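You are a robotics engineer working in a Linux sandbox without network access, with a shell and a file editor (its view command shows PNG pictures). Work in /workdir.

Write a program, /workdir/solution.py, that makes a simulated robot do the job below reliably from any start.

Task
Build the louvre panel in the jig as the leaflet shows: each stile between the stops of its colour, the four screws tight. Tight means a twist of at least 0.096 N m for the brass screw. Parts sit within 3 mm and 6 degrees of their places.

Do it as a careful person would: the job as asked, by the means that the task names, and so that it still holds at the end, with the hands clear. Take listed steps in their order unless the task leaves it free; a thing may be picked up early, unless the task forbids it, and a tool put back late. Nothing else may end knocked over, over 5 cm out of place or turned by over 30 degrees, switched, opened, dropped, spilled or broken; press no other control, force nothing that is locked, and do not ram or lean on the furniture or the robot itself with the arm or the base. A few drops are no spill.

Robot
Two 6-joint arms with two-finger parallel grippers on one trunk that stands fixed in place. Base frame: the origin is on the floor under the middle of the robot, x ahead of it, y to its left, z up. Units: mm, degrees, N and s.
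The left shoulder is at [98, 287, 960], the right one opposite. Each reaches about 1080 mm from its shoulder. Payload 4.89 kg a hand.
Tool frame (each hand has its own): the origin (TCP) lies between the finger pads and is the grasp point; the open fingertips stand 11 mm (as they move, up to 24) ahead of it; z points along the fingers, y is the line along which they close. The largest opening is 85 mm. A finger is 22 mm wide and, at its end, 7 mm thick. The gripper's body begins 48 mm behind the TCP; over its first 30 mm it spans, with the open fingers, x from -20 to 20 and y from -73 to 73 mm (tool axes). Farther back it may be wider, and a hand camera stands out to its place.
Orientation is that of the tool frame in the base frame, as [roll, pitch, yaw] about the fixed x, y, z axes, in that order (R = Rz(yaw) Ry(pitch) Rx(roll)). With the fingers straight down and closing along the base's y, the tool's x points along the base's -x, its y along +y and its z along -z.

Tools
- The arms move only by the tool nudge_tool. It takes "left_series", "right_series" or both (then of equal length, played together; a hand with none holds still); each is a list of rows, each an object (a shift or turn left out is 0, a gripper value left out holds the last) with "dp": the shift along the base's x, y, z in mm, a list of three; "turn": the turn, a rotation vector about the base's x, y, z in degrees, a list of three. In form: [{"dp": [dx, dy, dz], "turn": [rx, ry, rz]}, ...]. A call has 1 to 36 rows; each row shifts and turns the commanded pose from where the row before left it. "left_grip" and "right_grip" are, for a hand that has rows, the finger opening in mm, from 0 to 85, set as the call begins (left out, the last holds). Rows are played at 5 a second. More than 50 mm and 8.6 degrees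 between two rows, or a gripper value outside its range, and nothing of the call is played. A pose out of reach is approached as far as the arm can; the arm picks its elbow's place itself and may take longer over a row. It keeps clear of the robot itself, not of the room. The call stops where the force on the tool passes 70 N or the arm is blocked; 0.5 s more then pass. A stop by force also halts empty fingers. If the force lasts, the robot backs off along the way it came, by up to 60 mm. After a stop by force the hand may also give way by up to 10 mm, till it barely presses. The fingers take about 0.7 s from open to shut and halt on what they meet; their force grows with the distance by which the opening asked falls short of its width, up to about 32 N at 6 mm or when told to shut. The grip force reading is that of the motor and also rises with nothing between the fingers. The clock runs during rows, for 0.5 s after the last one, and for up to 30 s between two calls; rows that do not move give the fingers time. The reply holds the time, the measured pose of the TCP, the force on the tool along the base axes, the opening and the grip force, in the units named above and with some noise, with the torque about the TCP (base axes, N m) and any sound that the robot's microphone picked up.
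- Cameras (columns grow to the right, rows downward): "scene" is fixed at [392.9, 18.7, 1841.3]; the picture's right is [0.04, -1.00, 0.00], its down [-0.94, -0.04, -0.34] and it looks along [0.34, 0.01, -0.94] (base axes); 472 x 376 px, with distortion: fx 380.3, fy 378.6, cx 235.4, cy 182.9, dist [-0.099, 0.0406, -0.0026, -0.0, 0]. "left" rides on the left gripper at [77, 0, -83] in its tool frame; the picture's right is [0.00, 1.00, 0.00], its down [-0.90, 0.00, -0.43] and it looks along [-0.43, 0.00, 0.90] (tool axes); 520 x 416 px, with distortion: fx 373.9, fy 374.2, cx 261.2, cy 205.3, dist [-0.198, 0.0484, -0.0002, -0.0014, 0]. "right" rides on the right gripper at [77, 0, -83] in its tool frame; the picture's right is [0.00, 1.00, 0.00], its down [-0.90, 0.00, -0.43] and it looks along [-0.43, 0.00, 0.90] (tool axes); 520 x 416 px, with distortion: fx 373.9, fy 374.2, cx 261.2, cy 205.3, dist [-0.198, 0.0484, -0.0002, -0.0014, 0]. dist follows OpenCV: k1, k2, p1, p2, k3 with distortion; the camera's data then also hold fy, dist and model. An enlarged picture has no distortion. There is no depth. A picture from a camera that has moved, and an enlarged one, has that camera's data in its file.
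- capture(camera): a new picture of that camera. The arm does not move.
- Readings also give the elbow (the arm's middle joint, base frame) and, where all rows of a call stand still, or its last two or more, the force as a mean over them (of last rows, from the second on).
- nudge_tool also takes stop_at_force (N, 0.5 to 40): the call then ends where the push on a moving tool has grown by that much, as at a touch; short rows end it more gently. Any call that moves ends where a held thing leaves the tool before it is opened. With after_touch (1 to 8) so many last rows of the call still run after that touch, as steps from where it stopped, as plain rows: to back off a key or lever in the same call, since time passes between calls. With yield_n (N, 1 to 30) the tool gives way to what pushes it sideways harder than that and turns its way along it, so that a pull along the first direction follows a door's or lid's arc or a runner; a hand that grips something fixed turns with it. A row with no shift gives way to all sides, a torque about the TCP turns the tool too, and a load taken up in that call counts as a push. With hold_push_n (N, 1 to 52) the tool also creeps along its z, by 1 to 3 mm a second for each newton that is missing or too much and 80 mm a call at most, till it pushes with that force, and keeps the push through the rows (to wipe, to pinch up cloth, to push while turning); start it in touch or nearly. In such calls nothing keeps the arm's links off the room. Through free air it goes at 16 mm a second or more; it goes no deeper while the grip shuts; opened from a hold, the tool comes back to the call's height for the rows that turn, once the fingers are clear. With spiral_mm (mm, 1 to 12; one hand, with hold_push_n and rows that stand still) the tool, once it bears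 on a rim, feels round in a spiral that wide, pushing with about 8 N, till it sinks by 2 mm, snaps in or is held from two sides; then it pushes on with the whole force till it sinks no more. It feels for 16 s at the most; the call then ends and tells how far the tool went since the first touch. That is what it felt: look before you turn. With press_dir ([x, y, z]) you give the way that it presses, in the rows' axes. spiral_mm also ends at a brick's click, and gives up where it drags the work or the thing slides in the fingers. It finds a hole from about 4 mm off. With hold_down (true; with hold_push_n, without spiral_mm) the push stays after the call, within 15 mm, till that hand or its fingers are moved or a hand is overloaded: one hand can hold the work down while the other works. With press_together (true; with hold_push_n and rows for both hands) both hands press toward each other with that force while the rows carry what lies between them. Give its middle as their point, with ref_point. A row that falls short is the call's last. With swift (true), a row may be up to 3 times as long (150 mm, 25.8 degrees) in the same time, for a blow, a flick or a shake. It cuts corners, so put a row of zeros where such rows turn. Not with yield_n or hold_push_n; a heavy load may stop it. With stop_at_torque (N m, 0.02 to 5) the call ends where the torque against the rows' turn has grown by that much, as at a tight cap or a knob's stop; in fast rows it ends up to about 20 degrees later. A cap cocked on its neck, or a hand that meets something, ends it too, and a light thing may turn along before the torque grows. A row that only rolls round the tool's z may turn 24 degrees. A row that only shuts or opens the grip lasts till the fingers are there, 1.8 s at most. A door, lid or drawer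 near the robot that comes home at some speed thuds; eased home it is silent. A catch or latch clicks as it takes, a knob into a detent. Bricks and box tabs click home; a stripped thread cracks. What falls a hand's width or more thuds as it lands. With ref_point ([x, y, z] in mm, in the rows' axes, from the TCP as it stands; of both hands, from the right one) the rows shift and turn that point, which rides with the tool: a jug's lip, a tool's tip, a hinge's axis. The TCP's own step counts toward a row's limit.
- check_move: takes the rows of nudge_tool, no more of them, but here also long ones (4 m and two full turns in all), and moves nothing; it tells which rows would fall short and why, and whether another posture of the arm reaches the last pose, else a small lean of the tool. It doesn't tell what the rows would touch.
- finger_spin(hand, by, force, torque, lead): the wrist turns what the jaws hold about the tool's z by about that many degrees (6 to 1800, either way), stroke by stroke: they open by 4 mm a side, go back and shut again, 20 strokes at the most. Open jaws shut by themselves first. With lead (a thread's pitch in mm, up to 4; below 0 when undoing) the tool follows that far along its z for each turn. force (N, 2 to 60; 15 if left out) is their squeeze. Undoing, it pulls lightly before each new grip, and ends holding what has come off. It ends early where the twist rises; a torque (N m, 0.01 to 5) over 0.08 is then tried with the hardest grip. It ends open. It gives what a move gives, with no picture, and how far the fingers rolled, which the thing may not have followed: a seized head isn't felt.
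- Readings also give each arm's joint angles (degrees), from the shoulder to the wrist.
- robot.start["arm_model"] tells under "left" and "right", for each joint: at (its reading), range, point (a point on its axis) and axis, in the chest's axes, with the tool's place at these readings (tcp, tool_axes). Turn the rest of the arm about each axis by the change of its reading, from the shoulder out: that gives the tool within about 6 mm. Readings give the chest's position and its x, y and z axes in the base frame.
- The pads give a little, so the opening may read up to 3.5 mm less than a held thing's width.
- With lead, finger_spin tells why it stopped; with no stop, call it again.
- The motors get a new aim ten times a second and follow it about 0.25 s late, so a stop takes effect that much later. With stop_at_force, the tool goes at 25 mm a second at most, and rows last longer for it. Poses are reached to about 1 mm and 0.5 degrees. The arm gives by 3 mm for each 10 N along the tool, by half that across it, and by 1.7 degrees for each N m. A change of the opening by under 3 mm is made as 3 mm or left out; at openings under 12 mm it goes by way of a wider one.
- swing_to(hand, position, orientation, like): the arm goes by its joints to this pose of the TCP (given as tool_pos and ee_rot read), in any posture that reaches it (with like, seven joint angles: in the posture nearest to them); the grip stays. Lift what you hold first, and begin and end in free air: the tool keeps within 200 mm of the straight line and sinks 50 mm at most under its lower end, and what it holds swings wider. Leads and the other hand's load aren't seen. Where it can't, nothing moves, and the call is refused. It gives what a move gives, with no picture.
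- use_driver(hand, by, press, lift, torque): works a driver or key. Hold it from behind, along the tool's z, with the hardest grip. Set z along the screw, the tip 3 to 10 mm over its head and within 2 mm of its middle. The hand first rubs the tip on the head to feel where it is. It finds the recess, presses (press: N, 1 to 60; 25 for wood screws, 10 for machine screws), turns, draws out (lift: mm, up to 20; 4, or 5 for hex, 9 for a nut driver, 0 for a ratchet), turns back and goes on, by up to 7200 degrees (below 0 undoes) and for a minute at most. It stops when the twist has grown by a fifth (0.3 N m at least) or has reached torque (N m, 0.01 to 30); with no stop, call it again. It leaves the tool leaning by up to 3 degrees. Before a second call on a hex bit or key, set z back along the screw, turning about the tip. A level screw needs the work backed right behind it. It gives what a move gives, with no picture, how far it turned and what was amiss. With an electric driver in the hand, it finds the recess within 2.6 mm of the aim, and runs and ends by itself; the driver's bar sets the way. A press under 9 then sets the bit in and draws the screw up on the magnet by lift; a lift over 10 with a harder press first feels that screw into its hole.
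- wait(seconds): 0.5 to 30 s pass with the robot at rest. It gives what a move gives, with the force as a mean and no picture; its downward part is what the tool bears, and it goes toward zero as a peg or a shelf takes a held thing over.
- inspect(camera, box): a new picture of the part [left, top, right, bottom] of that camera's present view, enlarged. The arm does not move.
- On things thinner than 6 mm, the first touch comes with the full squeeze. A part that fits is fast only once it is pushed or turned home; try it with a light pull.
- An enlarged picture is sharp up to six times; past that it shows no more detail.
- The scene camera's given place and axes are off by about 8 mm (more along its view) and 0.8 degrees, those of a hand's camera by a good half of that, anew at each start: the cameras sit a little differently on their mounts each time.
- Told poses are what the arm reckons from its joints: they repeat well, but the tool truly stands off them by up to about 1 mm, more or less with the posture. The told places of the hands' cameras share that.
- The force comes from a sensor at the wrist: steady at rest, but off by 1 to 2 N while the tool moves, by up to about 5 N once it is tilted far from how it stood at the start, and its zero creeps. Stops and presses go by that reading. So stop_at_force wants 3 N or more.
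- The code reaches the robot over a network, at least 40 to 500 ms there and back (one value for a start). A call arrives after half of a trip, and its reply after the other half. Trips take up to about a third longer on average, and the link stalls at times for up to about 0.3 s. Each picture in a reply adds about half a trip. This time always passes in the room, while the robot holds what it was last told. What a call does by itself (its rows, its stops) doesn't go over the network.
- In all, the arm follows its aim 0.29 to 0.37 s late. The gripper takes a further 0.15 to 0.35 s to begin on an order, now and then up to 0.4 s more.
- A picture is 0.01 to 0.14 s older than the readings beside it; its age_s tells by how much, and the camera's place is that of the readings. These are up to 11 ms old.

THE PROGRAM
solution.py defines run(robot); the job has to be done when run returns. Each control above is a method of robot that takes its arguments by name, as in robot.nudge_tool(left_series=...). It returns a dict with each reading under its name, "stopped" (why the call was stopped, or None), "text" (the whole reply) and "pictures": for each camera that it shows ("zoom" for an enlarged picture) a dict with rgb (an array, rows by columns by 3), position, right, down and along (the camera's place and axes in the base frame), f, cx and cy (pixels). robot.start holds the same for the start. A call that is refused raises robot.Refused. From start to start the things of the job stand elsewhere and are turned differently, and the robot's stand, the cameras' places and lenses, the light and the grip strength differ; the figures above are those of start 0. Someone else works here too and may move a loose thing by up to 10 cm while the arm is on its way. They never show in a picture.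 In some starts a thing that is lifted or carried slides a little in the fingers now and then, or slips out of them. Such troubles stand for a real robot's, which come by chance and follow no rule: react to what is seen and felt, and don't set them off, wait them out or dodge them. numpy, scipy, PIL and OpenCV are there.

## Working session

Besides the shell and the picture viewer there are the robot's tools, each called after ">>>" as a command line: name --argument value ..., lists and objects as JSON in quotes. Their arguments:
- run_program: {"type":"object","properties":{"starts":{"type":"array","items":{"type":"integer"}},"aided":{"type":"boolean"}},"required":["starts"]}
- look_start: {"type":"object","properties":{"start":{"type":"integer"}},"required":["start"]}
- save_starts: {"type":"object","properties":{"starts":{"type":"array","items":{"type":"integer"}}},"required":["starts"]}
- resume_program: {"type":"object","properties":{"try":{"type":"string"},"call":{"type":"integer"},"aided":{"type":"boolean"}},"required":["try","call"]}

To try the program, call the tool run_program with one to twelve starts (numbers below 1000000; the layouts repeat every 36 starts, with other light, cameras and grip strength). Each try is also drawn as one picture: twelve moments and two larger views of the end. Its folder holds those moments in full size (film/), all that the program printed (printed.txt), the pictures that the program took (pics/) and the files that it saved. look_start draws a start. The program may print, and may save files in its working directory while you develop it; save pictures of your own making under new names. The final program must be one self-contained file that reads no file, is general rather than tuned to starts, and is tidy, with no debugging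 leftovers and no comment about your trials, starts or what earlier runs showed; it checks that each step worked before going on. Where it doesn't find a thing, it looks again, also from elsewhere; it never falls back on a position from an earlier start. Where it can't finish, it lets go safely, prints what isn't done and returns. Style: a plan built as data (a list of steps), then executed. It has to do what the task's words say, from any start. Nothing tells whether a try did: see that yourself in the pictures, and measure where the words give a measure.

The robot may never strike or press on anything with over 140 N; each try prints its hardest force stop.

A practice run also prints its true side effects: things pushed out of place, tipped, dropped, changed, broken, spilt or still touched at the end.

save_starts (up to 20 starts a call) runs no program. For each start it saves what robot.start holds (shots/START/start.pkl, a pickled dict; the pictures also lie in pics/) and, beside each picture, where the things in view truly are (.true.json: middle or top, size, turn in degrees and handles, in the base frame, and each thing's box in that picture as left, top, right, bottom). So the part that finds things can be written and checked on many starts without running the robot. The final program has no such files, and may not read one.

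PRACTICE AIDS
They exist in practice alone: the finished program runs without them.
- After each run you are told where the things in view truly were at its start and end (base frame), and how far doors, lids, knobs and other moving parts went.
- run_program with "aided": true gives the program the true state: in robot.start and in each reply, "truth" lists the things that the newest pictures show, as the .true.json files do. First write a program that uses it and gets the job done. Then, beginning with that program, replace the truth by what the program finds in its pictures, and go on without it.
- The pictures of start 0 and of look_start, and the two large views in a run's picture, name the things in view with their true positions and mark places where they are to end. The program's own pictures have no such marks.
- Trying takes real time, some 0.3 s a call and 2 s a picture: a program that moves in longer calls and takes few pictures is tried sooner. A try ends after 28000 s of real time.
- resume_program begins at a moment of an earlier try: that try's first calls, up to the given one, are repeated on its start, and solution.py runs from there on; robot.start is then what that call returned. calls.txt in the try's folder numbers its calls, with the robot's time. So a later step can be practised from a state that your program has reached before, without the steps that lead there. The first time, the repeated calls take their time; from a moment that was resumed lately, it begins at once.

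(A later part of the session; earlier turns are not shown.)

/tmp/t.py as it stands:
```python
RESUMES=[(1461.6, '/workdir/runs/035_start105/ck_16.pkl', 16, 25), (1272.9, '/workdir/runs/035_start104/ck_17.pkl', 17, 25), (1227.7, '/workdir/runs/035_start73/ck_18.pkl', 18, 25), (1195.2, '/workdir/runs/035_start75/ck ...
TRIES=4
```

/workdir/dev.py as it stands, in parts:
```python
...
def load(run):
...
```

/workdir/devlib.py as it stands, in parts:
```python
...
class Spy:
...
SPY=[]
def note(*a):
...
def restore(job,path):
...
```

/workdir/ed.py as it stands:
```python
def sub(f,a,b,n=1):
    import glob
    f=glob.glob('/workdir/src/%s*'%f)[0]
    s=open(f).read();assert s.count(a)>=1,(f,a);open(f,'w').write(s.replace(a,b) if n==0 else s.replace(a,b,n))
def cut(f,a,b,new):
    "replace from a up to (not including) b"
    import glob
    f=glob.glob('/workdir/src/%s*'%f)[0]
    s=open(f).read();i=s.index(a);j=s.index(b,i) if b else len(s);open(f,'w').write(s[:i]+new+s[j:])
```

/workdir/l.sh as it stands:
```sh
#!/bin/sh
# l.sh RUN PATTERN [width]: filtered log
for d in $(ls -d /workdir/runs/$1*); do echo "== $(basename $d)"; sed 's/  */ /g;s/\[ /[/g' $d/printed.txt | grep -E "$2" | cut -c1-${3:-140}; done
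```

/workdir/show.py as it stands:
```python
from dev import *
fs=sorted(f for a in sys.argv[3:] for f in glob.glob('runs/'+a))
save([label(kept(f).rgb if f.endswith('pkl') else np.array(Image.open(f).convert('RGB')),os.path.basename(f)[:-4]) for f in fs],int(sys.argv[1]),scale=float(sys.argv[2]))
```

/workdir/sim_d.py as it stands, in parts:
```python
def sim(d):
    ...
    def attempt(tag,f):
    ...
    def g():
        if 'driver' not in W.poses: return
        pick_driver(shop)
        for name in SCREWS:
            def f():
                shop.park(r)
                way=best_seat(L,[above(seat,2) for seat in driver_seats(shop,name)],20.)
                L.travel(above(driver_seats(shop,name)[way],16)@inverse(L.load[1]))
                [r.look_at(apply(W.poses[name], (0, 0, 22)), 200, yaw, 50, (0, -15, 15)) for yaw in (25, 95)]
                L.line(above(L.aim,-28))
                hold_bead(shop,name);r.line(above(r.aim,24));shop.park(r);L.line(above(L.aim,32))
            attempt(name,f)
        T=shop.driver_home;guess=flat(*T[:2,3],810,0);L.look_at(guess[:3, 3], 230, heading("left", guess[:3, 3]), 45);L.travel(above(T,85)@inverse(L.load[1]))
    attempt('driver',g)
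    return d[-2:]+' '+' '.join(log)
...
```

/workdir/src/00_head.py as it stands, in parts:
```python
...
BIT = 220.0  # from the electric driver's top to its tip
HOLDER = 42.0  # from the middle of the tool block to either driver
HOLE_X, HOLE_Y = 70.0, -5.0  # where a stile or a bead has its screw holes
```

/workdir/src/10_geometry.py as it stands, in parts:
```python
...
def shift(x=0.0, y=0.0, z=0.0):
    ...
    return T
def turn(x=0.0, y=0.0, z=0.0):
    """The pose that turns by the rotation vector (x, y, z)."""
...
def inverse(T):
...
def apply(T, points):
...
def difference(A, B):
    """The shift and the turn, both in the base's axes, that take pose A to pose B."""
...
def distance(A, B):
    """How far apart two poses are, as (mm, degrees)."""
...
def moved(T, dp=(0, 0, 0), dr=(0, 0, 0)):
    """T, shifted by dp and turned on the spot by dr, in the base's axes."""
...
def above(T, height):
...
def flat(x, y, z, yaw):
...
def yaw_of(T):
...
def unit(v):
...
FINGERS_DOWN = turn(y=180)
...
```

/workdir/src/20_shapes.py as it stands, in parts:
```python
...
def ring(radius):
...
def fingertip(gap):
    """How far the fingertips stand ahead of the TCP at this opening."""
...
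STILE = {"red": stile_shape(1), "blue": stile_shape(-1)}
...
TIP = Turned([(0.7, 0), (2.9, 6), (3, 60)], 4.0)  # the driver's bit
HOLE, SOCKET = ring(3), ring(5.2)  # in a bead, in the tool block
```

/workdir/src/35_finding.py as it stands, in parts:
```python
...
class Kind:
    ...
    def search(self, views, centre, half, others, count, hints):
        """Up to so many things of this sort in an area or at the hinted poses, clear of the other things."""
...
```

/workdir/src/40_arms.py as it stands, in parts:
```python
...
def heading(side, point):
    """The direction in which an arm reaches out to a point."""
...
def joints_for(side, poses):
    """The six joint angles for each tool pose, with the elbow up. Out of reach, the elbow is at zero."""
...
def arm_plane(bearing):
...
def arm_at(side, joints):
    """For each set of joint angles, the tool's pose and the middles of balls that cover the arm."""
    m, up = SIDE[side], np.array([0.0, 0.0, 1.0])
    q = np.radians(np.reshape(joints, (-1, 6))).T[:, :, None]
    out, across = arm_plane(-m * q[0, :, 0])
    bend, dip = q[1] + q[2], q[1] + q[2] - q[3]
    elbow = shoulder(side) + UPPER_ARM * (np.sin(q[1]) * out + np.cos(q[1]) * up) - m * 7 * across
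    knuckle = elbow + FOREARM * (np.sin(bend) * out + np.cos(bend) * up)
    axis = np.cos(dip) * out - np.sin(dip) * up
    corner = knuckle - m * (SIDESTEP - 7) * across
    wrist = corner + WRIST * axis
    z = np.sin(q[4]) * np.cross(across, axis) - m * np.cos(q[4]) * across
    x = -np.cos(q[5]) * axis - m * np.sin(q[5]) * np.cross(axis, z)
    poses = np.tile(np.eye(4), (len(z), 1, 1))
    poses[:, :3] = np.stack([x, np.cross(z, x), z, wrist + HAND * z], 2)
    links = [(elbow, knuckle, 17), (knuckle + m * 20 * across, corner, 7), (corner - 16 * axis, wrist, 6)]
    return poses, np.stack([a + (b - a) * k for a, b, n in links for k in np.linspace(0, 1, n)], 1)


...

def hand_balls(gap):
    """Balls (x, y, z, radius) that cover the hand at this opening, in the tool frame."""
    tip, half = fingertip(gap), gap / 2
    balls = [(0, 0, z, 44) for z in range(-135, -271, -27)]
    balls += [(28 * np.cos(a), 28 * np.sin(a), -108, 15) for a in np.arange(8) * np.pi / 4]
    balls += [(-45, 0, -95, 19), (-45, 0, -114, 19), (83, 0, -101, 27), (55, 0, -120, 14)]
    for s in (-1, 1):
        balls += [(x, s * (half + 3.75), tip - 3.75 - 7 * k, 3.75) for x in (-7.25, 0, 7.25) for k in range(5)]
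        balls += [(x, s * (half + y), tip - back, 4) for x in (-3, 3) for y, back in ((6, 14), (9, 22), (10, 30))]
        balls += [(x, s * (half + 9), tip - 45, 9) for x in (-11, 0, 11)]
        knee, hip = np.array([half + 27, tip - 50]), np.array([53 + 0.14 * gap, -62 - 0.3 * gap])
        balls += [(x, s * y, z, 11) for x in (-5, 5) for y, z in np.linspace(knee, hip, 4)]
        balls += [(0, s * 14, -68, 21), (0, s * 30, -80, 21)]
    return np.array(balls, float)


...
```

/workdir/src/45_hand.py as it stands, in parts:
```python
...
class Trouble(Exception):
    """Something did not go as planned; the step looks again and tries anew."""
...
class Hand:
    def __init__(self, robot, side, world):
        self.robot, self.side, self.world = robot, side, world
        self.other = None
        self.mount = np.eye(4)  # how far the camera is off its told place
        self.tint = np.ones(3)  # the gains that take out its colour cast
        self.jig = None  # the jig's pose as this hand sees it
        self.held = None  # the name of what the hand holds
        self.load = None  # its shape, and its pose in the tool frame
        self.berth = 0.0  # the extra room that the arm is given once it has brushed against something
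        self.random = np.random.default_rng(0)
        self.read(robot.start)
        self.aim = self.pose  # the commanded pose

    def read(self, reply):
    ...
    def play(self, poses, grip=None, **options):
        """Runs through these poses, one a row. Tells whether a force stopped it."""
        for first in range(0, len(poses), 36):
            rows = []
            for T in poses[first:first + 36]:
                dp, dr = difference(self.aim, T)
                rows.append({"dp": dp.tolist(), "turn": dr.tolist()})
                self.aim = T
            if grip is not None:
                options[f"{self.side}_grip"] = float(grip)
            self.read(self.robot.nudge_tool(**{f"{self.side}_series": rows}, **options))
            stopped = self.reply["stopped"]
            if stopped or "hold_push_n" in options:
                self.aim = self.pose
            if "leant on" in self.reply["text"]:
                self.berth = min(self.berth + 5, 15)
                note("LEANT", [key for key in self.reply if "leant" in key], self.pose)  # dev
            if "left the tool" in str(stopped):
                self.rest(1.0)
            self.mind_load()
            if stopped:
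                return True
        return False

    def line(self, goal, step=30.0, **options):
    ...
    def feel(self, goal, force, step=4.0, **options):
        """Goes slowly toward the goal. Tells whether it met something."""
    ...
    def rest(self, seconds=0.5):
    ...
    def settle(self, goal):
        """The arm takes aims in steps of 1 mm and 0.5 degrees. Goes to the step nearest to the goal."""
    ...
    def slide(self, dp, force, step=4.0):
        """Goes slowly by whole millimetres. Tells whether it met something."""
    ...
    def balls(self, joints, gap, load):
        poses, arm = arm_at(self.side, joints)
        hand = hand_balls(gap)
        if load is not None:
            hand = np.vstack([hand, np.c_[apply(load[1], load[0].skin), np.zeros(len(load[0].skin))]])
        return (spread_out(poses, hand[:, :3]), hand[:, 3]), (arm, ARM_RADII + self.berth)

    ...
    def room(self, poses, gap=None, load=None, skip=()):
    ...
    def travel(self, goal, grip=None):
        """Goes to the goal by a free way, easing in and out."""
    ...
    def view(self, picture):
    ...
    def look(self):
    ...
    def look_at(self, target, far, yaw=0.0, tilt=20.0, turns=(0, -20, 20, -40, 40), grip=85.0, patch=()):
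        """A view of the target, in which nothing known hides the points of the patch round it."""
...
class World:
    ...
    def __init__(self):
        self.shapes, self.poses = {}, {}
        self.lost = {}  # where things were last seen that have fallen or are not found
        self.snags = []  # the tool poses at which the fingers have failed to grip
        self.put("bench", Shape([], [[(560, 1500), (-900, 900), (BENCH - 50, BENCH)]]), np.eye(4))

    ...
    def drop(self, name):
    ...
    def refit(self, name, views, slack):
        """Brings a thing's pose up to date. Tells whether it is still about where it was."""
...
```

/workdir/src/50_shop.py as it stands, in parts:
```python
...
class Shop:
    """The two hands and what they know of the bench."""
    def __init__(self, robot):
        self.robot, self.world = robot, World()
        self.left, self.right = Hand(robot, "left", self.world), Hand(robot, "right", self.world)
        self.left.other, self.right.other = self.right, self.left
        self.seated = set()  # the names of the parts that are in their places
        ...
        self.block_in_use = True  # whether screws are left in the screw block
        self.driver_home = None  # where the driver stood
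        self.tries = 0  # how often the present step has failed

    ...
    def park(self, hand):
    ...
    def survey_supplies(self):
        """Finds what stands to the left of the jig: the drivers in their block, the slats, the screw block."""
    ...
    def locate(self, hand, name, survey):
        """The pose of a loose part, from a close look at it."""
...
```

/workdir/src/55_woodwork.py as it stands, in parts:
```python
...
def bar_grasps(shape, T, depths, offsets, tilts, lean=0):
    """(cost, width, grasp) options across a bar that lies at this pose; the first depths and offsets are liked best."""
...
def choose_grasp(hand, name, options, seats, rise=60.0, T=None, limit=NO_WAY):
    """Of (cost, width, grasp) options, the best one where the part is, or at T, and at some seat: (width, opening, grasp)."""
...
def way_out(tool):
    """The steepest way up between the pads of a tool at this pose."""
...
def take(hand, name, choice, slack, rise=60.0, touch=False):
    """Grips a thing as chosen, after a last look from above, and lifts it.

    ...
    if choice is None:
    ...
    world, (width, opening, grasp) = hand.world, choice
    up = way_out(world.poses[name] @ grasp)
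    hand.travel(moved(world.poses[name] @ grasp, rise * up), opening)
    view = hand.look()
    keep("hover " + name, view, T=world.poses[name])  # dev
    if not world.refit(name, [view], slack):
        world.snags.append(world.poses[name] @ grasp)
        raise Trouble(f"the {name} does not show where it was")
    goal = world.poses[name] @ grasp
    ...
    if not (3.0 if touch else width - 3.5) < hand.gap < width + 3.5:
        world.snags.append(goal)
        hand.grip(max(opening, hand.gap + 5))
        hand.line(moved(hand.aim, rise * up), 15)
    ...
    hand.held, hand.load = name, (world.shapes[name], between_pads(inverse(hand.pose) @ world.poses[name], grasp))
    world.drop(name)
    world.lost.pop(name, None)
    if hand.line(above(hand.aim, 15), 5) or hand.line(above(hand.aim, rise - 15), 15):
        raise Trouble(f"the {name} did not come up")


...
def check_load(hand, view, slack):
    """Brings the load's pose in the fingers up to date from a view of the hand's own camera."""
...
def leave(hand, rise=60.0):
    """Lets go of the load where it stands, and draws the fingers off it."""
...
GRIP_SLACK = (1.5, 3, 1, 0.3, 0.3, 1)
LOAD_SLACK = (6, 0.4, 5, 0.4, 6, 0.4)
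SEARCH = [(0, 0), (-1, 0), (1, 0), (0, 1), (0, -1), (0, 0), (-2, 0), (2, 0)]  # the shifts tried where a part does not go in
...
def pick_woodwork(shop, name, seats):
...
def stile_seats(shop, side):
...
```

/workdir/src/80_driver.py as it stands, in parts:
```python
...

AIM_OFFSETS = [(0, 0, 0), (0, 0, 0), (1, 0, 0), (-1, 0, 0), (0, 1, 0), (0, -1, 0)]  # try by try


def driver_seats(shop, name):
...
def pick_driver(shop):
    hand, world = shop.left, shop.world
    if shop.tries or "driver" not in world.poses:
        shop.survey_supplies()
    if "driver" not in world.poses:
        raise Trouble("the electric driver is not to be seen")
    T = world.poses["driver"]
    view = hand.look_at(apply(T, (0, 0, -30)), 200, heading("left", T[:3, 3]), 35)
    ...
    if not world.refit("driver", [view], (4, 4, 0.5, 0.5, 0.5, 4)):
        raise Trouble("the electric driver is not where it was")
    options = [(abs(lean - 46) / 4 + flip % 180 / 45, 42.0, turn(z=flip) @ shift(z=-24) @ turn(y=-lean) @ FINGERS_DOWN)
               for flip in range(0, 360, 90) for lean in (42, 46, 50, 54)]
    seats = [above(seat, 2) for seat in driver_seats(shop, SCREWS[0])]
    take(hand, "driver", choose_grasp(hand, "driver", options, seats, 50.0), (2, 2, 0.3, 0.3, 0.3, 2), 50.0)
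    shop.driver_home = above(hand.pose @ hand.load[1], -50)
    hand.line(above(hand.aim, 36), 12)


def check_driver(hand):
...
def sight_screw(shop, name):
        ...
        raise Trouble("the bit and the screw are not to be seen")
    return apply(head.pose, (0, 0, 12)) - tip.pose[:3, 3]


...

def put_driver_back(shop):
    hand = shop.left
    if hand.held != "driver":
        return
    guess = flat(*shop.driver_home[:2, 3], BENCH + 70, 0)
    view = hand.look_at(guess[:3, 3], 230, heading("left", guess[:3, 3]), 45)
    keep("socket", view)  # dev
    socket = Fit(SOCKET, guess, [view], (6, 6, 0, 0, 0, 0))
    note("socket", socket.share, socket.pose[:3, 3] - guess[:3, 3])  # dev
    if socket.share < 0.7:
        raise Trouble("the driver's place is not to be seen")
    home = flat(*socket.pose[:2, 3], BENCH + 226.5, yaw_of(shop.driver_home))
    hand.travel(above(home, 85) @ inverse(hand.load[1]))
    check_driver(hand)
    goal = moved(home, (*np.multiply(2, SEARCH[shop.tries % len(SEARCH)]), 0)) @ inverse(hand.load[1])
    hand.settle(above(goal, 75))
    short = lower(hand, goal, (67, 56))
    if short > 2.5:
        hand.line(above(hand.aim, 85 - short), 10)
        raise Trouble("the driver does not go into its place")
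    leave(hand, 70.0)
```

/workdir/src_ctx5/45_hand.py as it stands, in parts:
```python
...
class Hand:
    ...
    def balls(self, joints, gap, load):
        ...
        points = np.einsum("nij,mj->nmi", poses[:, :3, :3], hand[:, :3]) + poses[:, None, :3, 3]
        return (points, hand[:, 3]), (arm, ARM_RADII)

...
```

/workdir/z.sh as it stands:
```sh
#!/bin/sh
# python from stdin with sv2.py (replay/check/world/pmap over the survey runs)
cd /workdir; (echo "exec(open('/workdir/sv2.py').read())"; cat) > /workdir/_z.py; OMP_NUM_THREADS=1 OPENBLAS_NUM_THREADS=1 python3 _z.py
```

```bash
cd /workdir && cat rr.py mk.sh r.sh; grep -n "DONE 2 \|DONE 3 " runs/035_start88/printed.txt
```

```text
"rr.py 'RUN:FIRST:LAST ...' [extra]: one dev build that serves several resumes (chosen by the clock)"
import sys,glob,pickle,os
out=[]
for a in sys.argv[1].split():
    run,first,last=a.split(':');d=glob.glob('/workdir/runs/*%s'%run if 'start' in run else '/workdir/runs/%s*'%run)[-1];f='%s/ck_%02d.pkl'%(d,int(first))
    n=pickle.load(open(f,'rb'))['calls'];t=[float(l.split()[1]) for l in open(d+'/calls.txt') if l.split()[0]==str(n)][0]
    out.append((t,f,int(first),int(last)));print(os.path.basename(d),n,t)
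open('/tmp/t.py','w').write('RESUMES=%r\n%s\n'%(out,sys.argv[2] if len(sys.argv)>2 else ''));os.system('cd /workdir;./mk.sh /tmp/t.py')
#!/bin/sh
# usage: mk.sh [dev files]; with no argument builds the final program (lines ending in "# dev" dropped)
cd /workdir
if [ $# -eq 0 ]; then cat src/*.py | grep -v '# dev$' > solution.py; else cat src/*.py devlib.py "$@" > solution.py; fi
python3 -c "import ast;ast.parse(open('/workdir/solution.py').read())"
#!/bin/sh
# r.sh RUN STEP [extra python]: dev build that resumes RUN before plan step STEP; prints the call number. r.sh - : full dev build
cd /workdir
if [ "$1" = "-" ]; then echo "$2" > /tmp/t.py; else
f=$(ls /workdir/runs/$1*/ck_$(printf %02d $2).pkl | tail -1)
printf "RESUME=('$f',$2)\n$3\n" > /tmp/t.py
python3 -c "import pickle;print('$f',pickle.load(open('$f','rb'))['calls'])"; fi
./mk.sh /tmp/t.py
22:[65 115] DONE 2 clear the jig tries 0 cpu 14.53
37:[94 171] DONE 3 lay the red stile tries 0 cpu 15.26
```

```bash
cd /workdir && cat > /tmp/probe.py <<'E'
def run(robot):
    SPY.append(Spy(robot));shop=Shop(SPY[0]);restore(shop,'/workdir/runs/035_start88/ck_03.pkl');L,r=shop.left,shop.right
    pick_woodwork(shop,'red stile',stile_seats(shop,-1));check_load(r,r.look(),LOAD_SLACK)
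    shop.park(r)
    q=np.array([14.,42,72,75,90,0])
    L.travel(arm_at('left',q)[0][0],85.);L.rest()
    q=np.delete(L.reply['left_joint angles'],2);A=arm_at('left',q)[1][0];e,k=A[0],A[16];u=unit(k-e);out,ac=[a[0] for a in arm_plane(np.radians([-q[0]]))];n=np.cross(u,ac)
    note('arm',q,e,k,n)
    held=r.load[1]
    def pose(c,d,dist):
        best=None
        for s in(1,-1):
            x=-d*s;y=unit(np.cross((0,0,1),x));T=np.eye(4);T[:3,:3]=np.stack([x,y,np.cross(x,y)],1);T[:3,3]=c+d*(dist+135)
            G=T@inverse(held);room=r.room([G],r.gap,None)[0]-abs(joints_for('right',G)[0,5])/100
            if best is None or room>best[0]: best=room,G
        return best[1]
    first=True
    for back,el in((300,0),(220,0),(150,0),(100,0),(60,0),(150,-30),(100,-30),(220,-30),(150,30)):
        c=k-u*back;d=-ac*np.cos(np.radians(el))+n*np.sin(np.radians(el))
        try:
            G=pose(c,d,110);r.travel(G) if first else r.line(G,20);first=False
            met=r.feel(moved(G,-d*80),3.5,2.0);ends=apply(r.pose@held,[(135,0,0),(-135,0,0)])
            note('POKE',back,el,met,((ends-c)@d).min(),[x[:90] for x in r.reply['text'].split('\n') if 'leant' in x or 'reach' in x])
            r.line(G,10)
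        except Trouble as t: note(back,el,t)
    print(' '*3000)
E
./mk.sh /tmp/probe.py
```

```text
(no output)
```

>>> resume_program --try "035_start88" --call 65 --aided true

```text
start 88: the program ran to its end; ended at 263 s after 52 calls; force stops 0; side effects: lv stile0 is still touched; picture: runs/040_start88/film.png
truly, at the start (base frame, mm): red-tipped stile middle [771.0, -162.0, 758.0], turned 0.0 degrees; louvre rail middle [883.0, -454.0, 758.0], turned -91.0 degrees; cover bead middle [780.0, -289.0, 754.0], turned 3.0 degrees; blue-tipped stile middle [819.0, -228.0, 758.0], turned 0.0 degrees; louvre rail middle [804.0, -576.0, 758.0], turned 26.0 degrees; cover bead middle [783.0, -350.0, 754.0], turned 3.0 degrees; louvre slat middle [729.0, 425.0, 767.0], turned 110.0 degrees; louvre slat middle [730.0, 393.0, 767.0], turned 90.0 degrees; louvre slat middle [730.0, 361.0, 767.0], turned 110.0 degrees; louvre slat middle [731.0, 329.0, 767.0], turned 90.0 degrees; louvre slat middle [731.0, 297.0, 767.0], turned 110.0 degrees; louvre slat middle [732.0, 265.0, 767.0], turned 90.0 degrees; brass screw middle [935.0, 438.0, 756.0], turned -103.0 degrees; brass screw middle [923.0, 389.0, 756.0], turned -103.0 degrees; brass screw middle [912.0, 340.0, 756.0], turned -103.0 degrees; brass screw middle [868.0, 232.0, 743.0], turned 132.0 degrees
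truly, at the end (base frame, mm): red-tipped stile middle [501.0, -29.0, 1272.0], turned 84.0 degrees; louvre rail middle [883.0, -454.0, 758.0], turned -91.0 degrees; cover bead middle [780.0, -289.0, 754.0], turned 3.0 degrees; blue-tipped stile middle [819.0, -228.0, 758.0], turned 0.0 degrees; louvre rail middle [804.0, -576.0, 758.0], turned 26.0 degrees; cover bead middle [783.0, -350.0, 754.0], turned 3.0 degrees; louvre slat middle [729.0, 425.0, 767.0], turned 110.0 degrees; louvre slat middle [730.0, 393.0, 767.0], turned 90.0 degrees; louvre slat middle [730.0, 361.0, 767.0], turned 110.0 degrees; louvre slat middle [731.0, 329.0, 767.0], turned 90.0 degrees; louvre slat middle [731.0, 297.0, 767.0], turned 110.0 degrees; louvre slat middle [732.0, 265.0, 767.0], turned 90.0 degrees; brass screw middle [935.0, 438.0, 756.0], turned -103.0 degrees; brass screw middle [923.0, 389.0, 756.0], turned -103.0 degrees; brass screw middle [912.0, 340.0, 756.0], turned -103.0 degrees; brass screw middle [868.0, 232.0, 743.0], turned 132.0 degrees
```

```bash
cd /workdir && ./l.sh 040 'arm|POKE|STOP|Error|way' 200
```

```text
== 040_start88
[82 146] arm [14. 41.8 72.3 75.2 89.9 0.1] [333.17 344.68 1276.83] [680.37 258.11 1116.76] [0.4 -0.1 0.91]
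[85 161] POKE 300 0 False 90.52 []
[89 175] POKE 220 0 False 89.42 []
[93 189] POKE 150 0 False 90.94 []
[97 202] POKE 100 0 False 92.28 []
[100 208] LEANT ['the left forearm leant on something, up to 9 N'] <[558.1 -16.4 1157.7] r[-180. 0.2 -104.2]>
[100 208] POKE 60 0 True 160.72 ['the left forearm leant on something, up to 9 N']
[101 210] LEANT ['the left forearm leant on something, up to 30 N'] <[565.5 24.8 1156.3] r[179.9 -1.4 -104.3]>
[102 213] LEANT ['the left forearm leant on something, up to 30 N'] <[443.3 90.8 1080.8] r[-180. 27.7 -117.2]>
[104 223] POKE 150 -30 False 29.76 []
[108 236] POKE 100 -30 False 31.24 []
[112 251] POKE 220 -30 False 52.90 []
[116 261] POKE 150 30 False 77.63 []
```

```bash
cd /workdir && python3 - <<'E'
import re
for l in open('runs/040_start88/replies.txt'):
    n=int(l[1:l.index(']')])
    if n>=83 and n<=113: print(l.split('|')[0],re.search(r'right_tool_pos: [^;]*',l).group(0)[16:],re.search(r'right_ft_force: [^;]*',l).group(0)[16:],[p.strip()[:150] for p in l.split(';') if re.search('reach|leant|stopped|short',p)])
E
python3 show.py 3 1 '040*/film/0[468]*'
```

```text
[83] {'right_series': 20}  [355.4, 86.7, 1255.8]  [2.3, -0.7, -0.3]  []
[84] {'right_series': 36, 'stop_at_force': 3.5}  [360.2, 105.3, 1255.9]  [2.1, 0.1, -2.0]  []
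[85] {'right_series': 5, 'stop_at_force': 3.5}  [360.2, 105.3, 1255.9]  [2.2, -0.4, -1.3]  []
[86] {'right_series': 9}  [340.6, 28.6, 1256.0]  [0.5, 0.7, -1.0]  []
[87] {'right_series': 4}  [411.6, 11.0, 1223.2]  [0.0, 0.3, -1.4]  []
[88] {'right_series': 36, 'stop_at_force': 3.5}  [429.2, 79.1, 1223.2]  [0.0, -0.2, -0.5]  []
[89] {'right_series': 5, 'stop_at_force': 3.5}  [431.6, 88.6, 1223.6]  [0.5, 0.3, -0.8]  []
[90] {'right_series': 9}  [411.7, 11.0, 1222.5]  [0.5, 0.9, -1.3]  []
[91] {'right_series': 4}  [474.1, -4.3, 1194.4]  [0.3, 0.0, -1.7]  []
[92] {'right_series': 36, 'stop_at_force': 3.5}  [491.9, 63.7, 1194.5]  [0.4, -0.2, -1.2]  []
[93] {'right_series': 4, 'stop_at_force': 3.5}  [493.9, 71.5, 1194.6]  [-0.1, 0.0, -1.1]  []
[94] {'right_series': 8}  [474.9, -5.6, 1194.1]  [0.3, 1.0, -1.2]  []
[95] {'right_series': 3}  [519.0, -17.4, 1174.1]  [0.4, 0.3, -0.8]  []
[96] {'right_series': 36, 'stop_at_force': 3.5}  [536.8, 51.0, 1174.2]  [0.2, 0.1, -1.1]  []
[97] {'right_series': 4, 'stop_at_force': 3.5}  [539.3, 58.8, 1174.1]  [0.7, 0.5, -0.4]  []
[98] {'right_series': 8}  [520.0, -19.1, 1174.3]  [0.3, 0.7, -0.9]  []
[99] {'right_series': 3}  [555.8, -27.5, 1158.4]  [0.4, 0.6, -0.8]  []
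[100] {'right_series': 36, 'stop_at_force': 3.5}  [558.1, -16.4, 1157.7]  [-0.5, -1.4, -1.1]  ['the left forearm leant on something, up to 9 N', 'stopped in row 8 (right hand): the force on the tool changed by as much as was asked']
[101] {'right_series': 6}  [565.5, 24.8, 1156.3]  [-11.6, -27.5, -2.7]  ['the left forearm leant on something, up to 30 N']
[102] {'right_series': 8}  [443.3, 90.8, 1080.8]  [0.9, 0.4, -0.4]  ['the left forearm leant on something, up to 30 N']
[103] {'right_series': 36, 'stop_at_force': 3.5}  [472.2, 148.5, 1112.8]  [0.5, 0.6, -0.4]  []
[104] {'right_series': 4, 'stop_at_force': 3.5}  [475.3, 155.1, 1116.8]  [1.0, 0.3, -0.4]  []
[105] {'right_series': 8}  [442.9, 92.0, 1079.9]  [1.2, 0.8, -0.6]  []
[106] {'right_series': 3}  [487.0, 80.5, 1059.1]  [0.7, 0.3, -0.2]  []
[107] {'right_series': 36, 'stop_at_force': 3.5}  [516.6, 134.7, 1091.8]  [0.6, 0.1, -0.1]  []
[108] {'right_series': 5, 'stop_at_force': 3.5}  [520.0, 142.2, 1096.0]  [1.0, 0.1, -0.3]  []
[109] {'right_series': 9}  [487.9, 79.0, 1059.3]  [0.7, 0.3, -0.3]  []
[110] {'right_series': 6}  [381.5, 105.8, 1108.7]  [0.9, 0.3, 0.0]  []
[111] {'right_series': 36, 'stop_at_force': 3.5}  [404.4, 152.0, 1134.8]  [1.1, 0.7, -0.6]  []
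[112] {'right_series': 4, 'stop_at_force': 3.5}  [404.4, 152.0, 1134.8]  [1.1, 0.6, -0.5]  []
[113] {'right_series': 8}  [372.0, 88.4, 1097.9]  [0.6, 0.3, 0.4]  []
```

```bash
cd /workdir && grep '^\[84\]' runs/040*/replies.txt | tr ';' '\n' | tail -9 | cut -c1-250; python3 - <<'E'
s=open('/tmp/probe.py').read()
s=s.replace("pick_woodwork(shop,'red stile',stile_seats(shop,-1));","T=shop.locate(r,'red stile',shop.survey_woodwork);take(r,'red stile',choose_grasp(r,'red stile',[o for o in bar_grasps(STILE['red'],T,(25,),(70,-70),(0,)) if (T@o[2])[0,3]<T[0,3] and (T@o[2])[0,0]<0],()),GRIP_SLACK);")
s=s.replace("G=T@inverse(held);room=r.room([G],r.gap,None)[0]-abs(joints_for('right',G)[0,5])/100","G=T@inverse(held);room=np.linalg.norm(G[:3,3]-c)")
s=s.replace("((300,0),(220,0),(150,0),(100,0),(60,0),(150,-30),(100,-30),(220,-30),(150,30))","((280,0),(220,0),(160,0),(115,0),(115,-25),(160,-25),(220,-25),(160,25))")
s=s.replace("G=pose(c,d,110)","G=pose(c,d,95)").replace("-d*80","-d*70").replace("r.line(G,10)","r.aim=r.pose;r.line(G,10)")
open('/tmp/probe.py','w').write(s)
E
./mk.sh /tmp/probe.py
```

```text
 right_ft_force: [2.1, 0.1, -2.0] 
 right_torque: [-0.17, 0.01, -0.24] 
 right_finger_gap: 30.0 
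 right_gripper_force: 38.0 
 right_joint angles: [47.4, 16.3, 0.0, 54.3, 70.8, 89.9, -28.0] 
 right_elbow: [135.9, -327.0, 1368.0] 
 right joints allow a turn about the tool's z of: [0.0, -110.0] 
 chest position: [-0.1, -0.0, 959.9] 
 chest axes: [[1.0, 0.0, 0.0], [0.0, 1.0, 0.0], [0.0, 0.0, 1.0]]
```

>>> resume_program --try "035_start88" --call 65 --aided true

```text
start 88: the program ran to its end; ended at 226 s after 39 calls; force stops 0; side effects: lv stile0 is still touched; picture: runs/041_start88/film.png
truly, at the start (base frame, mm): red-tipped stile middle [771.0, -162.0, 758.0], turned 0.0 degrees; louvre rail middle [883.0, -454.0, 758.0], turned -91.0 degrees; cover bead middle [780.0, -289.0, 754.0], turned 3.0 degrees; blue-tipped stile middle [819.0, -228.0, 758.0], turned 0.0 degrees; louvre rail middle [804.0, -576.0, 758.0], turned 26.0 degrees; cover bead middle [783.0, -350.0, 754.0], turned 3.0 degrees; louvre slat middle [729.0, 425.0, 767.0], turned 110.0 degrees; louvre slat middle [730.0, 393.0, 767.0], turned 90.0 degrees; louvre slat middle [730.0, 361.0, 767.0], turned 110.0 degrees; louvre slat middle [731.0, 329.0, 767.0], turned 90.0 degrees; louvre slat middle [731.0, 297.0, 767.0], turned 110.0 degrees; louvre slat middle [732.0, 265.0, 767.0], turned 90.0 degrees; brass screw middle [935.0, 438.0, 756.0], turned -103.0 degrees; brass screw middle [923.0, 389.0, 756.0], turned -103.0 degrees; brass screw middle [912.0, 340.0, 756.0], turned -103.0 degrees; brass screw middle [868.0, 232.0, 743.0], turned 132.0 degrees
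truly, at the end (base frame, mm): red-tipped stile middle [513.0, 95.0, 1243.0], turned 85.0 degrees; louvre rail middle [883.0, -454.0, 758.0], turned -91.0 degrees; cover bead middle [780.0, -289.0, 754.0], turned 3.0 degrees; blue-tipped stile middle [819.0, -228.0, 758.0], turned 0.0 degrees; louvre rail middle [804.0, -576.0, 758.0], turned 26.0 degrees; cover bead middle [783.0, -350.0, 754.0], turned 3.0 degrees; louvre slat middle [729.0, 425.0, 767.0], turned 110.0 degrees; louvre slat middle [730.0, 393.0, 767.0], turned 90.0 degrees; louvre slat middle [730.0, 361.0, 767.0], turned 110.0 degrees; louvre slat middle [731.0, 329.0, 767.0], turned 90.0 degrees; louvre slat middle [731.0, 297.0, 767.0], turned 110.0 degrees; louvre slat middle [732.0, 265.0, 767.0], turned 90.0 degrees; brass screw middle [935.0, 438.0, 756.0], turned -103.0 degrees; brass screw middle [923.0, 389.0, 756.0], turned -103.0 degrees; brass screw middle [912.0, 340.0, 756.0], turned -103.0 degrees; brass screw middle [868.0, 232.0, 743.0], turned 132.0 degrees
```

```bash
cd /workdir && ./l.sh 041 'arm|POKE|STOP|Error|way' 200
```

```text
== 041_start88
[80 144] arm [14. 41.9 72.1 75.1 90. 0.3] [333.7 344.54 1276.33] [681.18 257.91 1116.89] [0.39 -0.1 0.91]
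[82 154] LEANT ['the left forearm leant on something, up to 5 N'] <[371. 68.6 1247.1] r[-180. -0.1 -104. ]>
[82 154] POKE 280 0 True 54.01 ['the left forearm leant on something, up to 5 N']
[85 164] LEANT ['the left forearm leant on something, up to 9 N'] <[428.7 71.2 1222.6] r[-180. 0.2 -104. ]>
[85 164] POKE 220 0 True 37.45 ['the left forearm leant on something, up to 9 N']
[88 174] LEANT ['the left forearm leant on something, up to 6 N'] <[480.8 57.1 1198.8] r[-180. 0.1 -103.6]>
[88 174] POKE 160 0 True 38.56 ['the left forearm leant on something, up to 6 N']
[91 184] LEANT ['the left forearm leant on something, up to 6 N'] <[521.4 46.4 1179.1] r[179.9 -0.2 -103.9]>
[91 184] POKE 115 0 True 39.20 ['the left forearm leant on something, up to 6 N']
[94 196] LEANT ['the left forearm leant on something, up to 7 N'] <[483.4 71.5 1086.4] r[179.7 22.8 -114.8]>
[94 196] POKE 115 -25 True 39.53 ['the left forearm leant on something, up to 7 N']
[97 206] LEANT ['the left forearm leant on something, up to 8 N'] <[444.1 82.5 1103.9] r[-179.7 22.7 -114.5]>
[97 206] POKE 160 -25 True 38.76 ['the left forearm leant on something, up to 8 N']
[100 217] LEANT ['the left forearm leant on something, up to 9 N'] <[391.2 96.3 1128.7] r[179.9 22.6 -114.6]>
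[100 217] POKE 220 -25 True 38.07 ['the left forearm leant on something, up to 9 N']
[103 225] POKE 160 25 False 73.23 ['right hand out of reach, approached as far as the arm can: row 8 (row 8: joint 3 at its en']
```

```bash
cd /workdir
cat > /tmp/probe.py <<'E'
def run(robot):
    SPY.append(Spy(robot));shop=Shop(SPY[0]);restore(shop,'/workdir/runs/035_start105/ck_16.pkl');L,r=shop.left,shop.right
    G=shift(700,520,1080)@turn(x=55)@FINGERS_DOWN
    L.travel(G,0.);met=L.feel(moved(G,(0,60,0)),3.,1.7);L.rest()
    note('WALL',met,apply(L.pose,[(x,y,fingertip(0)) for x in(-7,7) for y in(-6.7,6.7)])[:,1].max(),L.force,L.jig)
    L.aim=L.pose;L.line(G)
    for q2,q3,q4 in((42,72,75),(42,72,150),(60,35,60)):
        q=np.array([0.,q2,q3,q4,90,0]);L.travel(arm_at('left',q)[0][0],0.)
        for a in np.arange(3,13,.2):
            q[0]=-a;L.line(arm_at('left',q)[0][0],8)
            if 'leant' in L.reply['text']: break
        L.rest();j=np.delete(L.reply['left_joint angles'],2);A=arm_at('left',j)[1][0]
        note('KNUCKLE',j,A[16],A[0])
        q[0]=0;L.aim=L.pose;L.line(arm_at('left',q)[0][0],8)
    print(' '*3000)
E
./mk.sh /tmp/probe.py
```

```text
(no output)
```

>>> resume_program --try "035_start105" --call 706 --aided true

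```text
start 105: the program ran to its end; ended at 1622 s after 110 calls; force stops 0; side effects: none; picture: runs/042_start105/film.png
truly, at the start (base frame, mm): red-tipped stile middle [919.0, -312.0, 758.0], turned -1.0 degrees; louvre rail middle [803.0, -575.0, 758.0], turned -90.0 degrees; cover bead middle [845.0, -452.0, 754.0], turned -2.0 degrees; blue-tipped stile middle [820.0, -371.0, 758.0], turned -4.0 degrees; louvre rail middle [765.0, -659.0, 758.0], turned 113.0 degrees; cover bead middle [843.0, -514.0, 754.0], turned -2.0 degrees; louvre slat middle [760.0, 270.0, 767.0], turned 27.0 degrees; louvre slat middle [762.0, 238.0, 767.0], turned 27.0 degrees; louvre slat middle [763.0, 206.0, 767.0], turned 27.0 degrees; louvre slat middle [764.0, 174.0, 767.0], turned 27.0 degrees; louvre slat middle [765.0, 142.0, 767.0], turned 27.0 degrees; louvre slat middle [766.0, 110.0, 767.0], turned 27.0 degrees; brass screw middle [1020.0, 277.0, 743.0], turned -179.0 degrees; brass screw middle [904.0, 239.0, 756.0], turned -90.0 degrees; brass screw middle [903.0, 189.0, 756.0], turned -90.0 degrees; brass screw middle [926.0, 95.0, 743.0], turned 102.0 degrees
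truly, at the end (base frame, mm): red-tipped stile middle [738.0, -100.0, 770.0], turned -90.0 degrees; louvre rail middle [828.0, 20.0, 770.0], turned -90.0 degrees; cover bead middle [918.0, -100.0, 792.0], turned 90.0 degrees; blue-tipped stile middle [918.0, -100.0, 770.0], turned -90.0 degrees; louvre rail middle [827.0, -220.0, 770.0], turned 90.0 degrees; cover bead middle [738.0, -100.0, 792.0], turned -90.0 degrees; louvre slat middle [828.0, -84.0, 771.0], turned -90.0 degrees; louvre slat middle [827.0, -180.0, 771.0], turned -90.0 degrees; louvre slat middle [828.0, -20.0, 771.0], turned -90.0 degrees; louvre slat middle [827.0, -52.0, 771.0], turned -90.0 degrees; louvre slat middle [828.0, -148.0, 771.0], turned -90.0 degrees; louvre slat middle [827.0, -116.0, 771.0], turned -90.0 degrees; brass screw middle [922.0, -170.0, 799.0], turned -108.0 degrees; cross screwdriver middle [758.0, 424.0, 841.0], turned 28.0 degrees; slat comb middle [763.0, 190.0, 751.0], turned -88.0 degrees; electric cross screwdriver middle [841.0, 443.0, 899.0], turned 7.0 degrees
```

```bash
cd /workdir && ./l.sh 042 'WALL|KNUCKLE|LEANT|STOP|Error|way' 200
```

```text
== 042_start105
[709 1474] WALL True 581.30 [0.57 2.32 0.13] <[828.1 -100.5 752. ] r[0. 0. -0.2]>
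[747 1523] LEANT ['the left forearm leant on something, up to 12 N'] <[642.9 384. 866.1] r[179.2 -38.8 -170.2]>
[748 1525] KNUCKLE [-9.5 42. 71.8 74.9 90.6 0.2] [695.38 519.23 1117.65] [341.64 460.03 1275.84]
[749 1528] LEANT ['the left forearm leant on something, up to 22 N'] <[628.7 288.2 864.1] r[-179.4 -39.3 -179.7]>
[784 1574] LEANT ['the left forearm leant on something, up to 17 N'] <[936.2 429.6 979.5] r[180. 35.9 -170.7]>
[785 1575] KNUCKLE [-9.5 42. 71.9 149.8 89.8 -0.2] [695.11 519.18 1117.02] [341.64 460.03 1275.84]
[786 1580] LEANT ['the left forearm leant on something, up to 20 N'] <[925.6 288.8 979.7] r[179.8 35.9 -179.6]>
[814 1616] LEANT ['the left forearm leant on something, up to 23 N'] <[772.9 384.4 883.3] r[-179.9 -34.5 -172.1]>
[815 1618] KNUCKLE [-8. 59.5 36. 60.7 89.8 -0.2] [810. 518.34 1138.13] [423.6 464.03 1175.7 ]
[816 1622] LEANT ['the left forearm leant on something, up to 26 N'] <[762.7 290.5 881.8] r[-179.8 -35. -179.9]>
```

```bash
cd /workdir
python3 - <<'E'
from ed import *
cut('40',"    links = [(elbow, knuckle, 17)","def hand_balls",'''    links = [(elbow, knuckle, 17), (knuckle - m * 60 * across, corner, 4), (corner - 20 * axis, wrist, 6)]
    drum = [knuckle + k * across + 48 * (np.cos(a) * out + np.sin(a) * up) for k in (-39, 0, 39) for a in np.arange(14) * np.pi / 7]
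    return poses, np.stack([a + (b - a) * k for a, b, n in links for k in np.linspace(0, 1, n)] + drum, 1)


ARM_RADII = np.r_[62, 60, 55, 48, np.full(12, 42.0), 55, np.full(10, 43.0), np.full(42, 19.0)]


''')
sub('45','''        self.berth = 0.0  # the extra room that the arm is given once it has brushed against something
''','')
sub('45','''            if "leant on" in self.reply["text"]:
                self.berth = min(self.berth + 5, 15)
                note("LEANT", [key for key in self.reply if "leant" in key], self.pose)  # dev
''','''            [note("LEANT", key, self.pose) for key in self.reply if "leant" in key]  # dev
''')
sub('45','(arm, ARM_RADII + self.berth)','(arm, ARM_RADII)')
sub('45','''            if stopped or "hold_push_n" in options:
                self.aim = self.pose
''','''            if stopped or "hold_push_n" in options or distance(self.aim, self.pose)[0] > 12:
                self.aim = self.pose
''')
sub('55','''    up = way_out(world.poses[name] @ grasp)
''','''    up = way_out(world.poses[name] @ grasp)
    world.snags.append(world.poses[name] @ grasp)
''')
sub('55','''        world.snags.append(world.poses[name] @ grasp)
        raise Trouble(f"the {name} does not show''','''        raise Trouble(f"the {name} does not show''')
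sub('55','''        world.snags.append(goal)
''','')
sub('55','''    world.drop(name)
    world.lost.pop(name, None)
''','''    world.drop(name)
    world.lost.pop(name, None)
    world.snags.pop()
''')
sub('45','# the tool poses at which the fingers have failed to grip','# the tool poses at which a thing could not be taken')
sub('00','HOLDER = 42.0','HOLDER = 43.0')
sub('20','HOLE, SOCKET = ring(3), ring(5.2)  # in a bead, in the tool block','HOLE = ring(3)  # in a bead')
sub('50','''        self.driver_home = None  # where the driver stood
''','''        self.driver_yaw = 0.0  # how the driver was turned in its block
        self.bit = np.array([0.0, 0.0, -BIT])  # its tip as last sighted, in its own frame
''')
sub('80','''    if shop.tries or "driver" not in world.poses:
        shop.survey_supplies()
    if "driver" not in world.poses:
        raise Trouble("the electric driver is not to be seen")
''','''    if shop.tries or not {"driver", "tool block"} <= set(world.poses):
        shop.survey_supplies()
    if not {"driver", "tool block"} <= set(world.poses):
        raise Trouble("the electric driver and its block are not to be seen")
''')
sub('80','''        raise Trouble("the electric driver is not where it was")
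''','''        raise Trouble("the electric driver is not where it was")
    world.refit("tool block", [view], BLOCK_SLACK)
    shop.driver_yaw = yaw_of(T)
''')
sub('80','''    shop.driver_home = above(hand.pose @ hand.load[1], -50)
''','')
sub('80','''# try by try
''','''# try by try
BLOCK_SLACK = (3, 3, 0, 0, 0, 2)
''')
sub('80','''    return apply(head.pose, (0, 0, 12)) - tip.pose[:3, 3]
''','''    shop.bit[:2] = apply(inverse(driver), tip.pose[:3, 3] + difference(head.pose, screw)[0])[:2]
    return apply(head.pose, (0, 0, 12)) - tip.pose[:3, 3]
''')
s=open('src/80_driver.py').read()
s=s[:s.index('def put_driver_back')]+'''def put_driver_back(shop):
    hand, world = shop.left, shop.world
    if hand.held != "driver":
        return
    if shop.tries > 1:
        spot = apply(world.poses["tool block"], (0, 0, 70))
        if not world.refit("tool block", [hand.look_at(spot, 280, heading("left", spot), 45)], BLOCK_SLACK):
            raise Trouble("the tool block is not where it was")
    dx, dy = SEARCH[shop.tries % len(SEARCH)]
    socket = apply(world.poses["tool block"], (HOLDER + 3 * dx, 3 * dy, 6.5))
    home = flat(*socket, shop.driver_yaw) @ shift(*-shop.bit)
    hand.travel(above(home, 85) @ inverse(hand.load[1]))
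    check_driver(hand)
    goal = home @ inverse(hand.load[1])
    hand.settle(above(goal, 74))
    if not hand.slide((0, 0, -20), 5.0, 1.0):
        hand.slide((0, 0, -56), 5.0, 2.0)
    short = hand.pose[2, 3] - goal[2, 3]
    note("BACK", hand.force, hand.torque, shop.bit, np.r_[difference(goal, hand.pose)])  # dev
    if short > 6:
        hand.line(above(hand.aim, 85 - short), 10)
        raise Trouble("the driver does not go into its place")
    leave(hand, 70.0)
'''
open('src/80_driver.py','w').write(s)
s=open('sim_d.py').read()
a=s.index("        T=shop.driver_home");b=s.index("    attempt('driver',g)")
s=s[:a]+"        L.travel(above(flat(*apply(W.poses['tool block'],(HOLDER,0,226.5)),shop.driver_yaw),85)@inverse(L.load[1]))\n"+s[b:]
open('sim_d.py','w').write(s)
E
grep -n "\[16\]\|ARM_RADII\|berth\|def ring" -r src/*.py; sed -n '/^def ring/,/^$/p' src/20*; (time ./z.sh < sim_b.py) 2>&1 | cut -c1-200
```

```text
src/20_shapes.py:195:def ring(radius):
src/40_arms.py:64:ARM_RADII = np.r_[62, 60, 55, 48, np.full(12, 42.0), 55, np.full(10, 43.0), np.full(42, 19.0)]
src/45_hand.py:107:        return (spread_out(poses, hand[:, :3]), hand[:, 3]), (arm, ARM_RADII)
def ring(radius):
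    return Shape(circle(0, 0, 0, radius, 12), [[*around(2 * radius, 2 * radius), (-1, -0.5)]])

36 [849.0, 411.0] 78 ((0.9), 9.0, 19.0) ([80, 310], -105) ((2.7), 9.0, 19.0) TAKEN
37 [926.0, 235.0] -145 ((4.3), 9.0, 19.0) TAKEN
37 [950.0, 79.0] 176 there is no way to grip the screw 4
39 [867.0, 453.0] 69 ((7.2), 24.0, 34.0) ([81, 220], -120) ((1.1), 9.0, 19.0) ([161, 460], -105) ((0.9), 9.0, 19.0) TAKEN
41 [849.0, 381.0] 132 ((5.5), 18.0, 28.0) ([-20, 190], 105) ((6.7), 9.0, 14.0) TAKEN
41 [885.0, 300.0] -34 ((6.6), 24.0, 34.0) ([61, 400], -75) ((1.5), 9.0, 19.0) TAKEN
43 [974.0, 316.0] -32 ((6.6), 24.0, 34.0) ([62, 399], -90) ((4.7), 9.0, 19.0) TAKEN
44 [877.0, 141.0] 177 ((3.0), 24.0, 34.0) ([-120, 309], -120) ((1.1), 9.0, 19.0) TAKEN
45 [873.0, 93.0] -169 ((3.0), 24.0, 34.0) ([-120, 460], -105) ((2.1), 9.0, 19.0) TAKEN
46 [935.0, 79.0] 177 ((2.3), 9.0, 19.0) ([-41, 189], 90) ((5.1), 9.0, 19.0) TAKEN
47 [884.0, 371.0] -67 ((2.8), 9.0, 19.0) ([-120, 280], -120) ((1.1), 9.0, 19.0) TAKEN
51 [933.0, 346.0] -133 ((3.2), 9.0, 19.0) TAKEN
52 [868.0, 232.0] -112 ((2.4), 18.0, 28.0) ([81, 310], -105) ((4.7), 9.0, 19.0) TAKEN
53 [926.0, 392.0] 140 ((1.2), 9.0, 19.0) ([-121, 281], -135) ((1.1), 9.0, 19.0) TAKEN
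53 [950.0, 20.0] -148 ((5.5), 9.0, 19.0) ([-121, 281], -135) ((1.1), 9.0, 19.0) TAKEN
54 [969.0, 478.0] -45 ((0.4), 9.0, 19.0) ([-119, 249], -135) ((0.9), 9.0, 19.0) TAKEN
55 [1044.0, 405.0] -89 ((8.5), 24.0, 34.0) ([80, 369], -105) ((5.3), 9.0, 19.0) TAKEN
56 [1035.0, 273.0] -23 ((13.4), 24.0, 34.0) ([59, 281], -30) ((5.5), 24.0, 34.0) ([58, 431], -105) ((4.0), 9.0, 19.0) TAKEN
57 [976.0, 384.0] -92 ((10.2), 9.0, 19.0) ([40, 220], -45) ((0.0), 9.0, 19.0) ([60, 250], -90) ((1.0), 9.0, 19.0) ([-40, 430], -90) ((5.5), 9.0, 14.0) TAKEN
59 [859.0, 404.0] -167 ((2.3), 9.0, 19.0) ([80, 370], -90) ((1.5), 9.0, 19.0) TAKEN
59 [941.0, 96.0] -46 ((1.2), 9.0, 19.0) ([80, 370], -105) ((1.9), 9.0, 19.0) TAKEN
61 [930.0, 544.0] 168 ((13.2), 24.0, 34.0) ([61, 219], 45) ((0.8), 9.0, 19.0) ([81, 339], -105) ((2.5), 9.0, 19.0) TAKEN
63 [954.0, 394.0] 179 ((0.7), 9.0, 19.0) ([178, 371], -105) ((5.1), 9.0, 19.0) TAKEN
64 [882.0, 361.0] -107 ((3.8), 9.0, 19.0) TAKEN
65 [894.0, 283.0] -166 ((4.4), 9.0, 19.0) TAKEN
67 [956.0, 403.0] 155 ((8.8), 24.0, 34.0) ([-120, 460], -120) ((3.6), 9.0, 19.0) TAKEN
68 [1060.0, 370.0] -134 ((14.5), 18.0, 23.0) ([80, 370], -90) ((1.1), 9.0, 19.0) TAKEN
68 [876.0, 264.0] 7 ((1.2), 9.0, 19.0) ([80, 340], -90) ((2.2), 9.0, 19.0) TAKEN
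69 [1021.0, 277.0] -63 ((10.2), 24.0, 34.0) ([19, 430], -30) ((2.1), 9.0, 19.0) ([39, 190], 75) ((2.8), 9.0, 19.0) ([-21, 460], -105) ((3.5), 9.0, 19.0) TAKEN
69 [927.0, 95.0] -143 ((3.4), 24.0, 34.0) ([39, 190], 165) ((2.8), 9.0, 19.0) ([-21, 460], -105) ((3.5), 9.0, 19.0) TAKEN
70 [869.0, 481.0] 34 ((3.2), 9.0, 19.0) ([79, 340], -90) ((4.5), 9.0, 19.0) TAKEN
70 [840.0, 242.0] -2 ((3.2), 9.0, 19.0) ([-121, 280], -120) ((1.2), 9.0, 19.0) TAKEN
71 [955.0, 306.0] 24 ((7.8), 9.0, 19.0) ([-120, 310], -135) ((1.1), 9.0, 19.0) TAKEN

real	1m16.393s
user	2m20.476s
sys	0m2.480s
```

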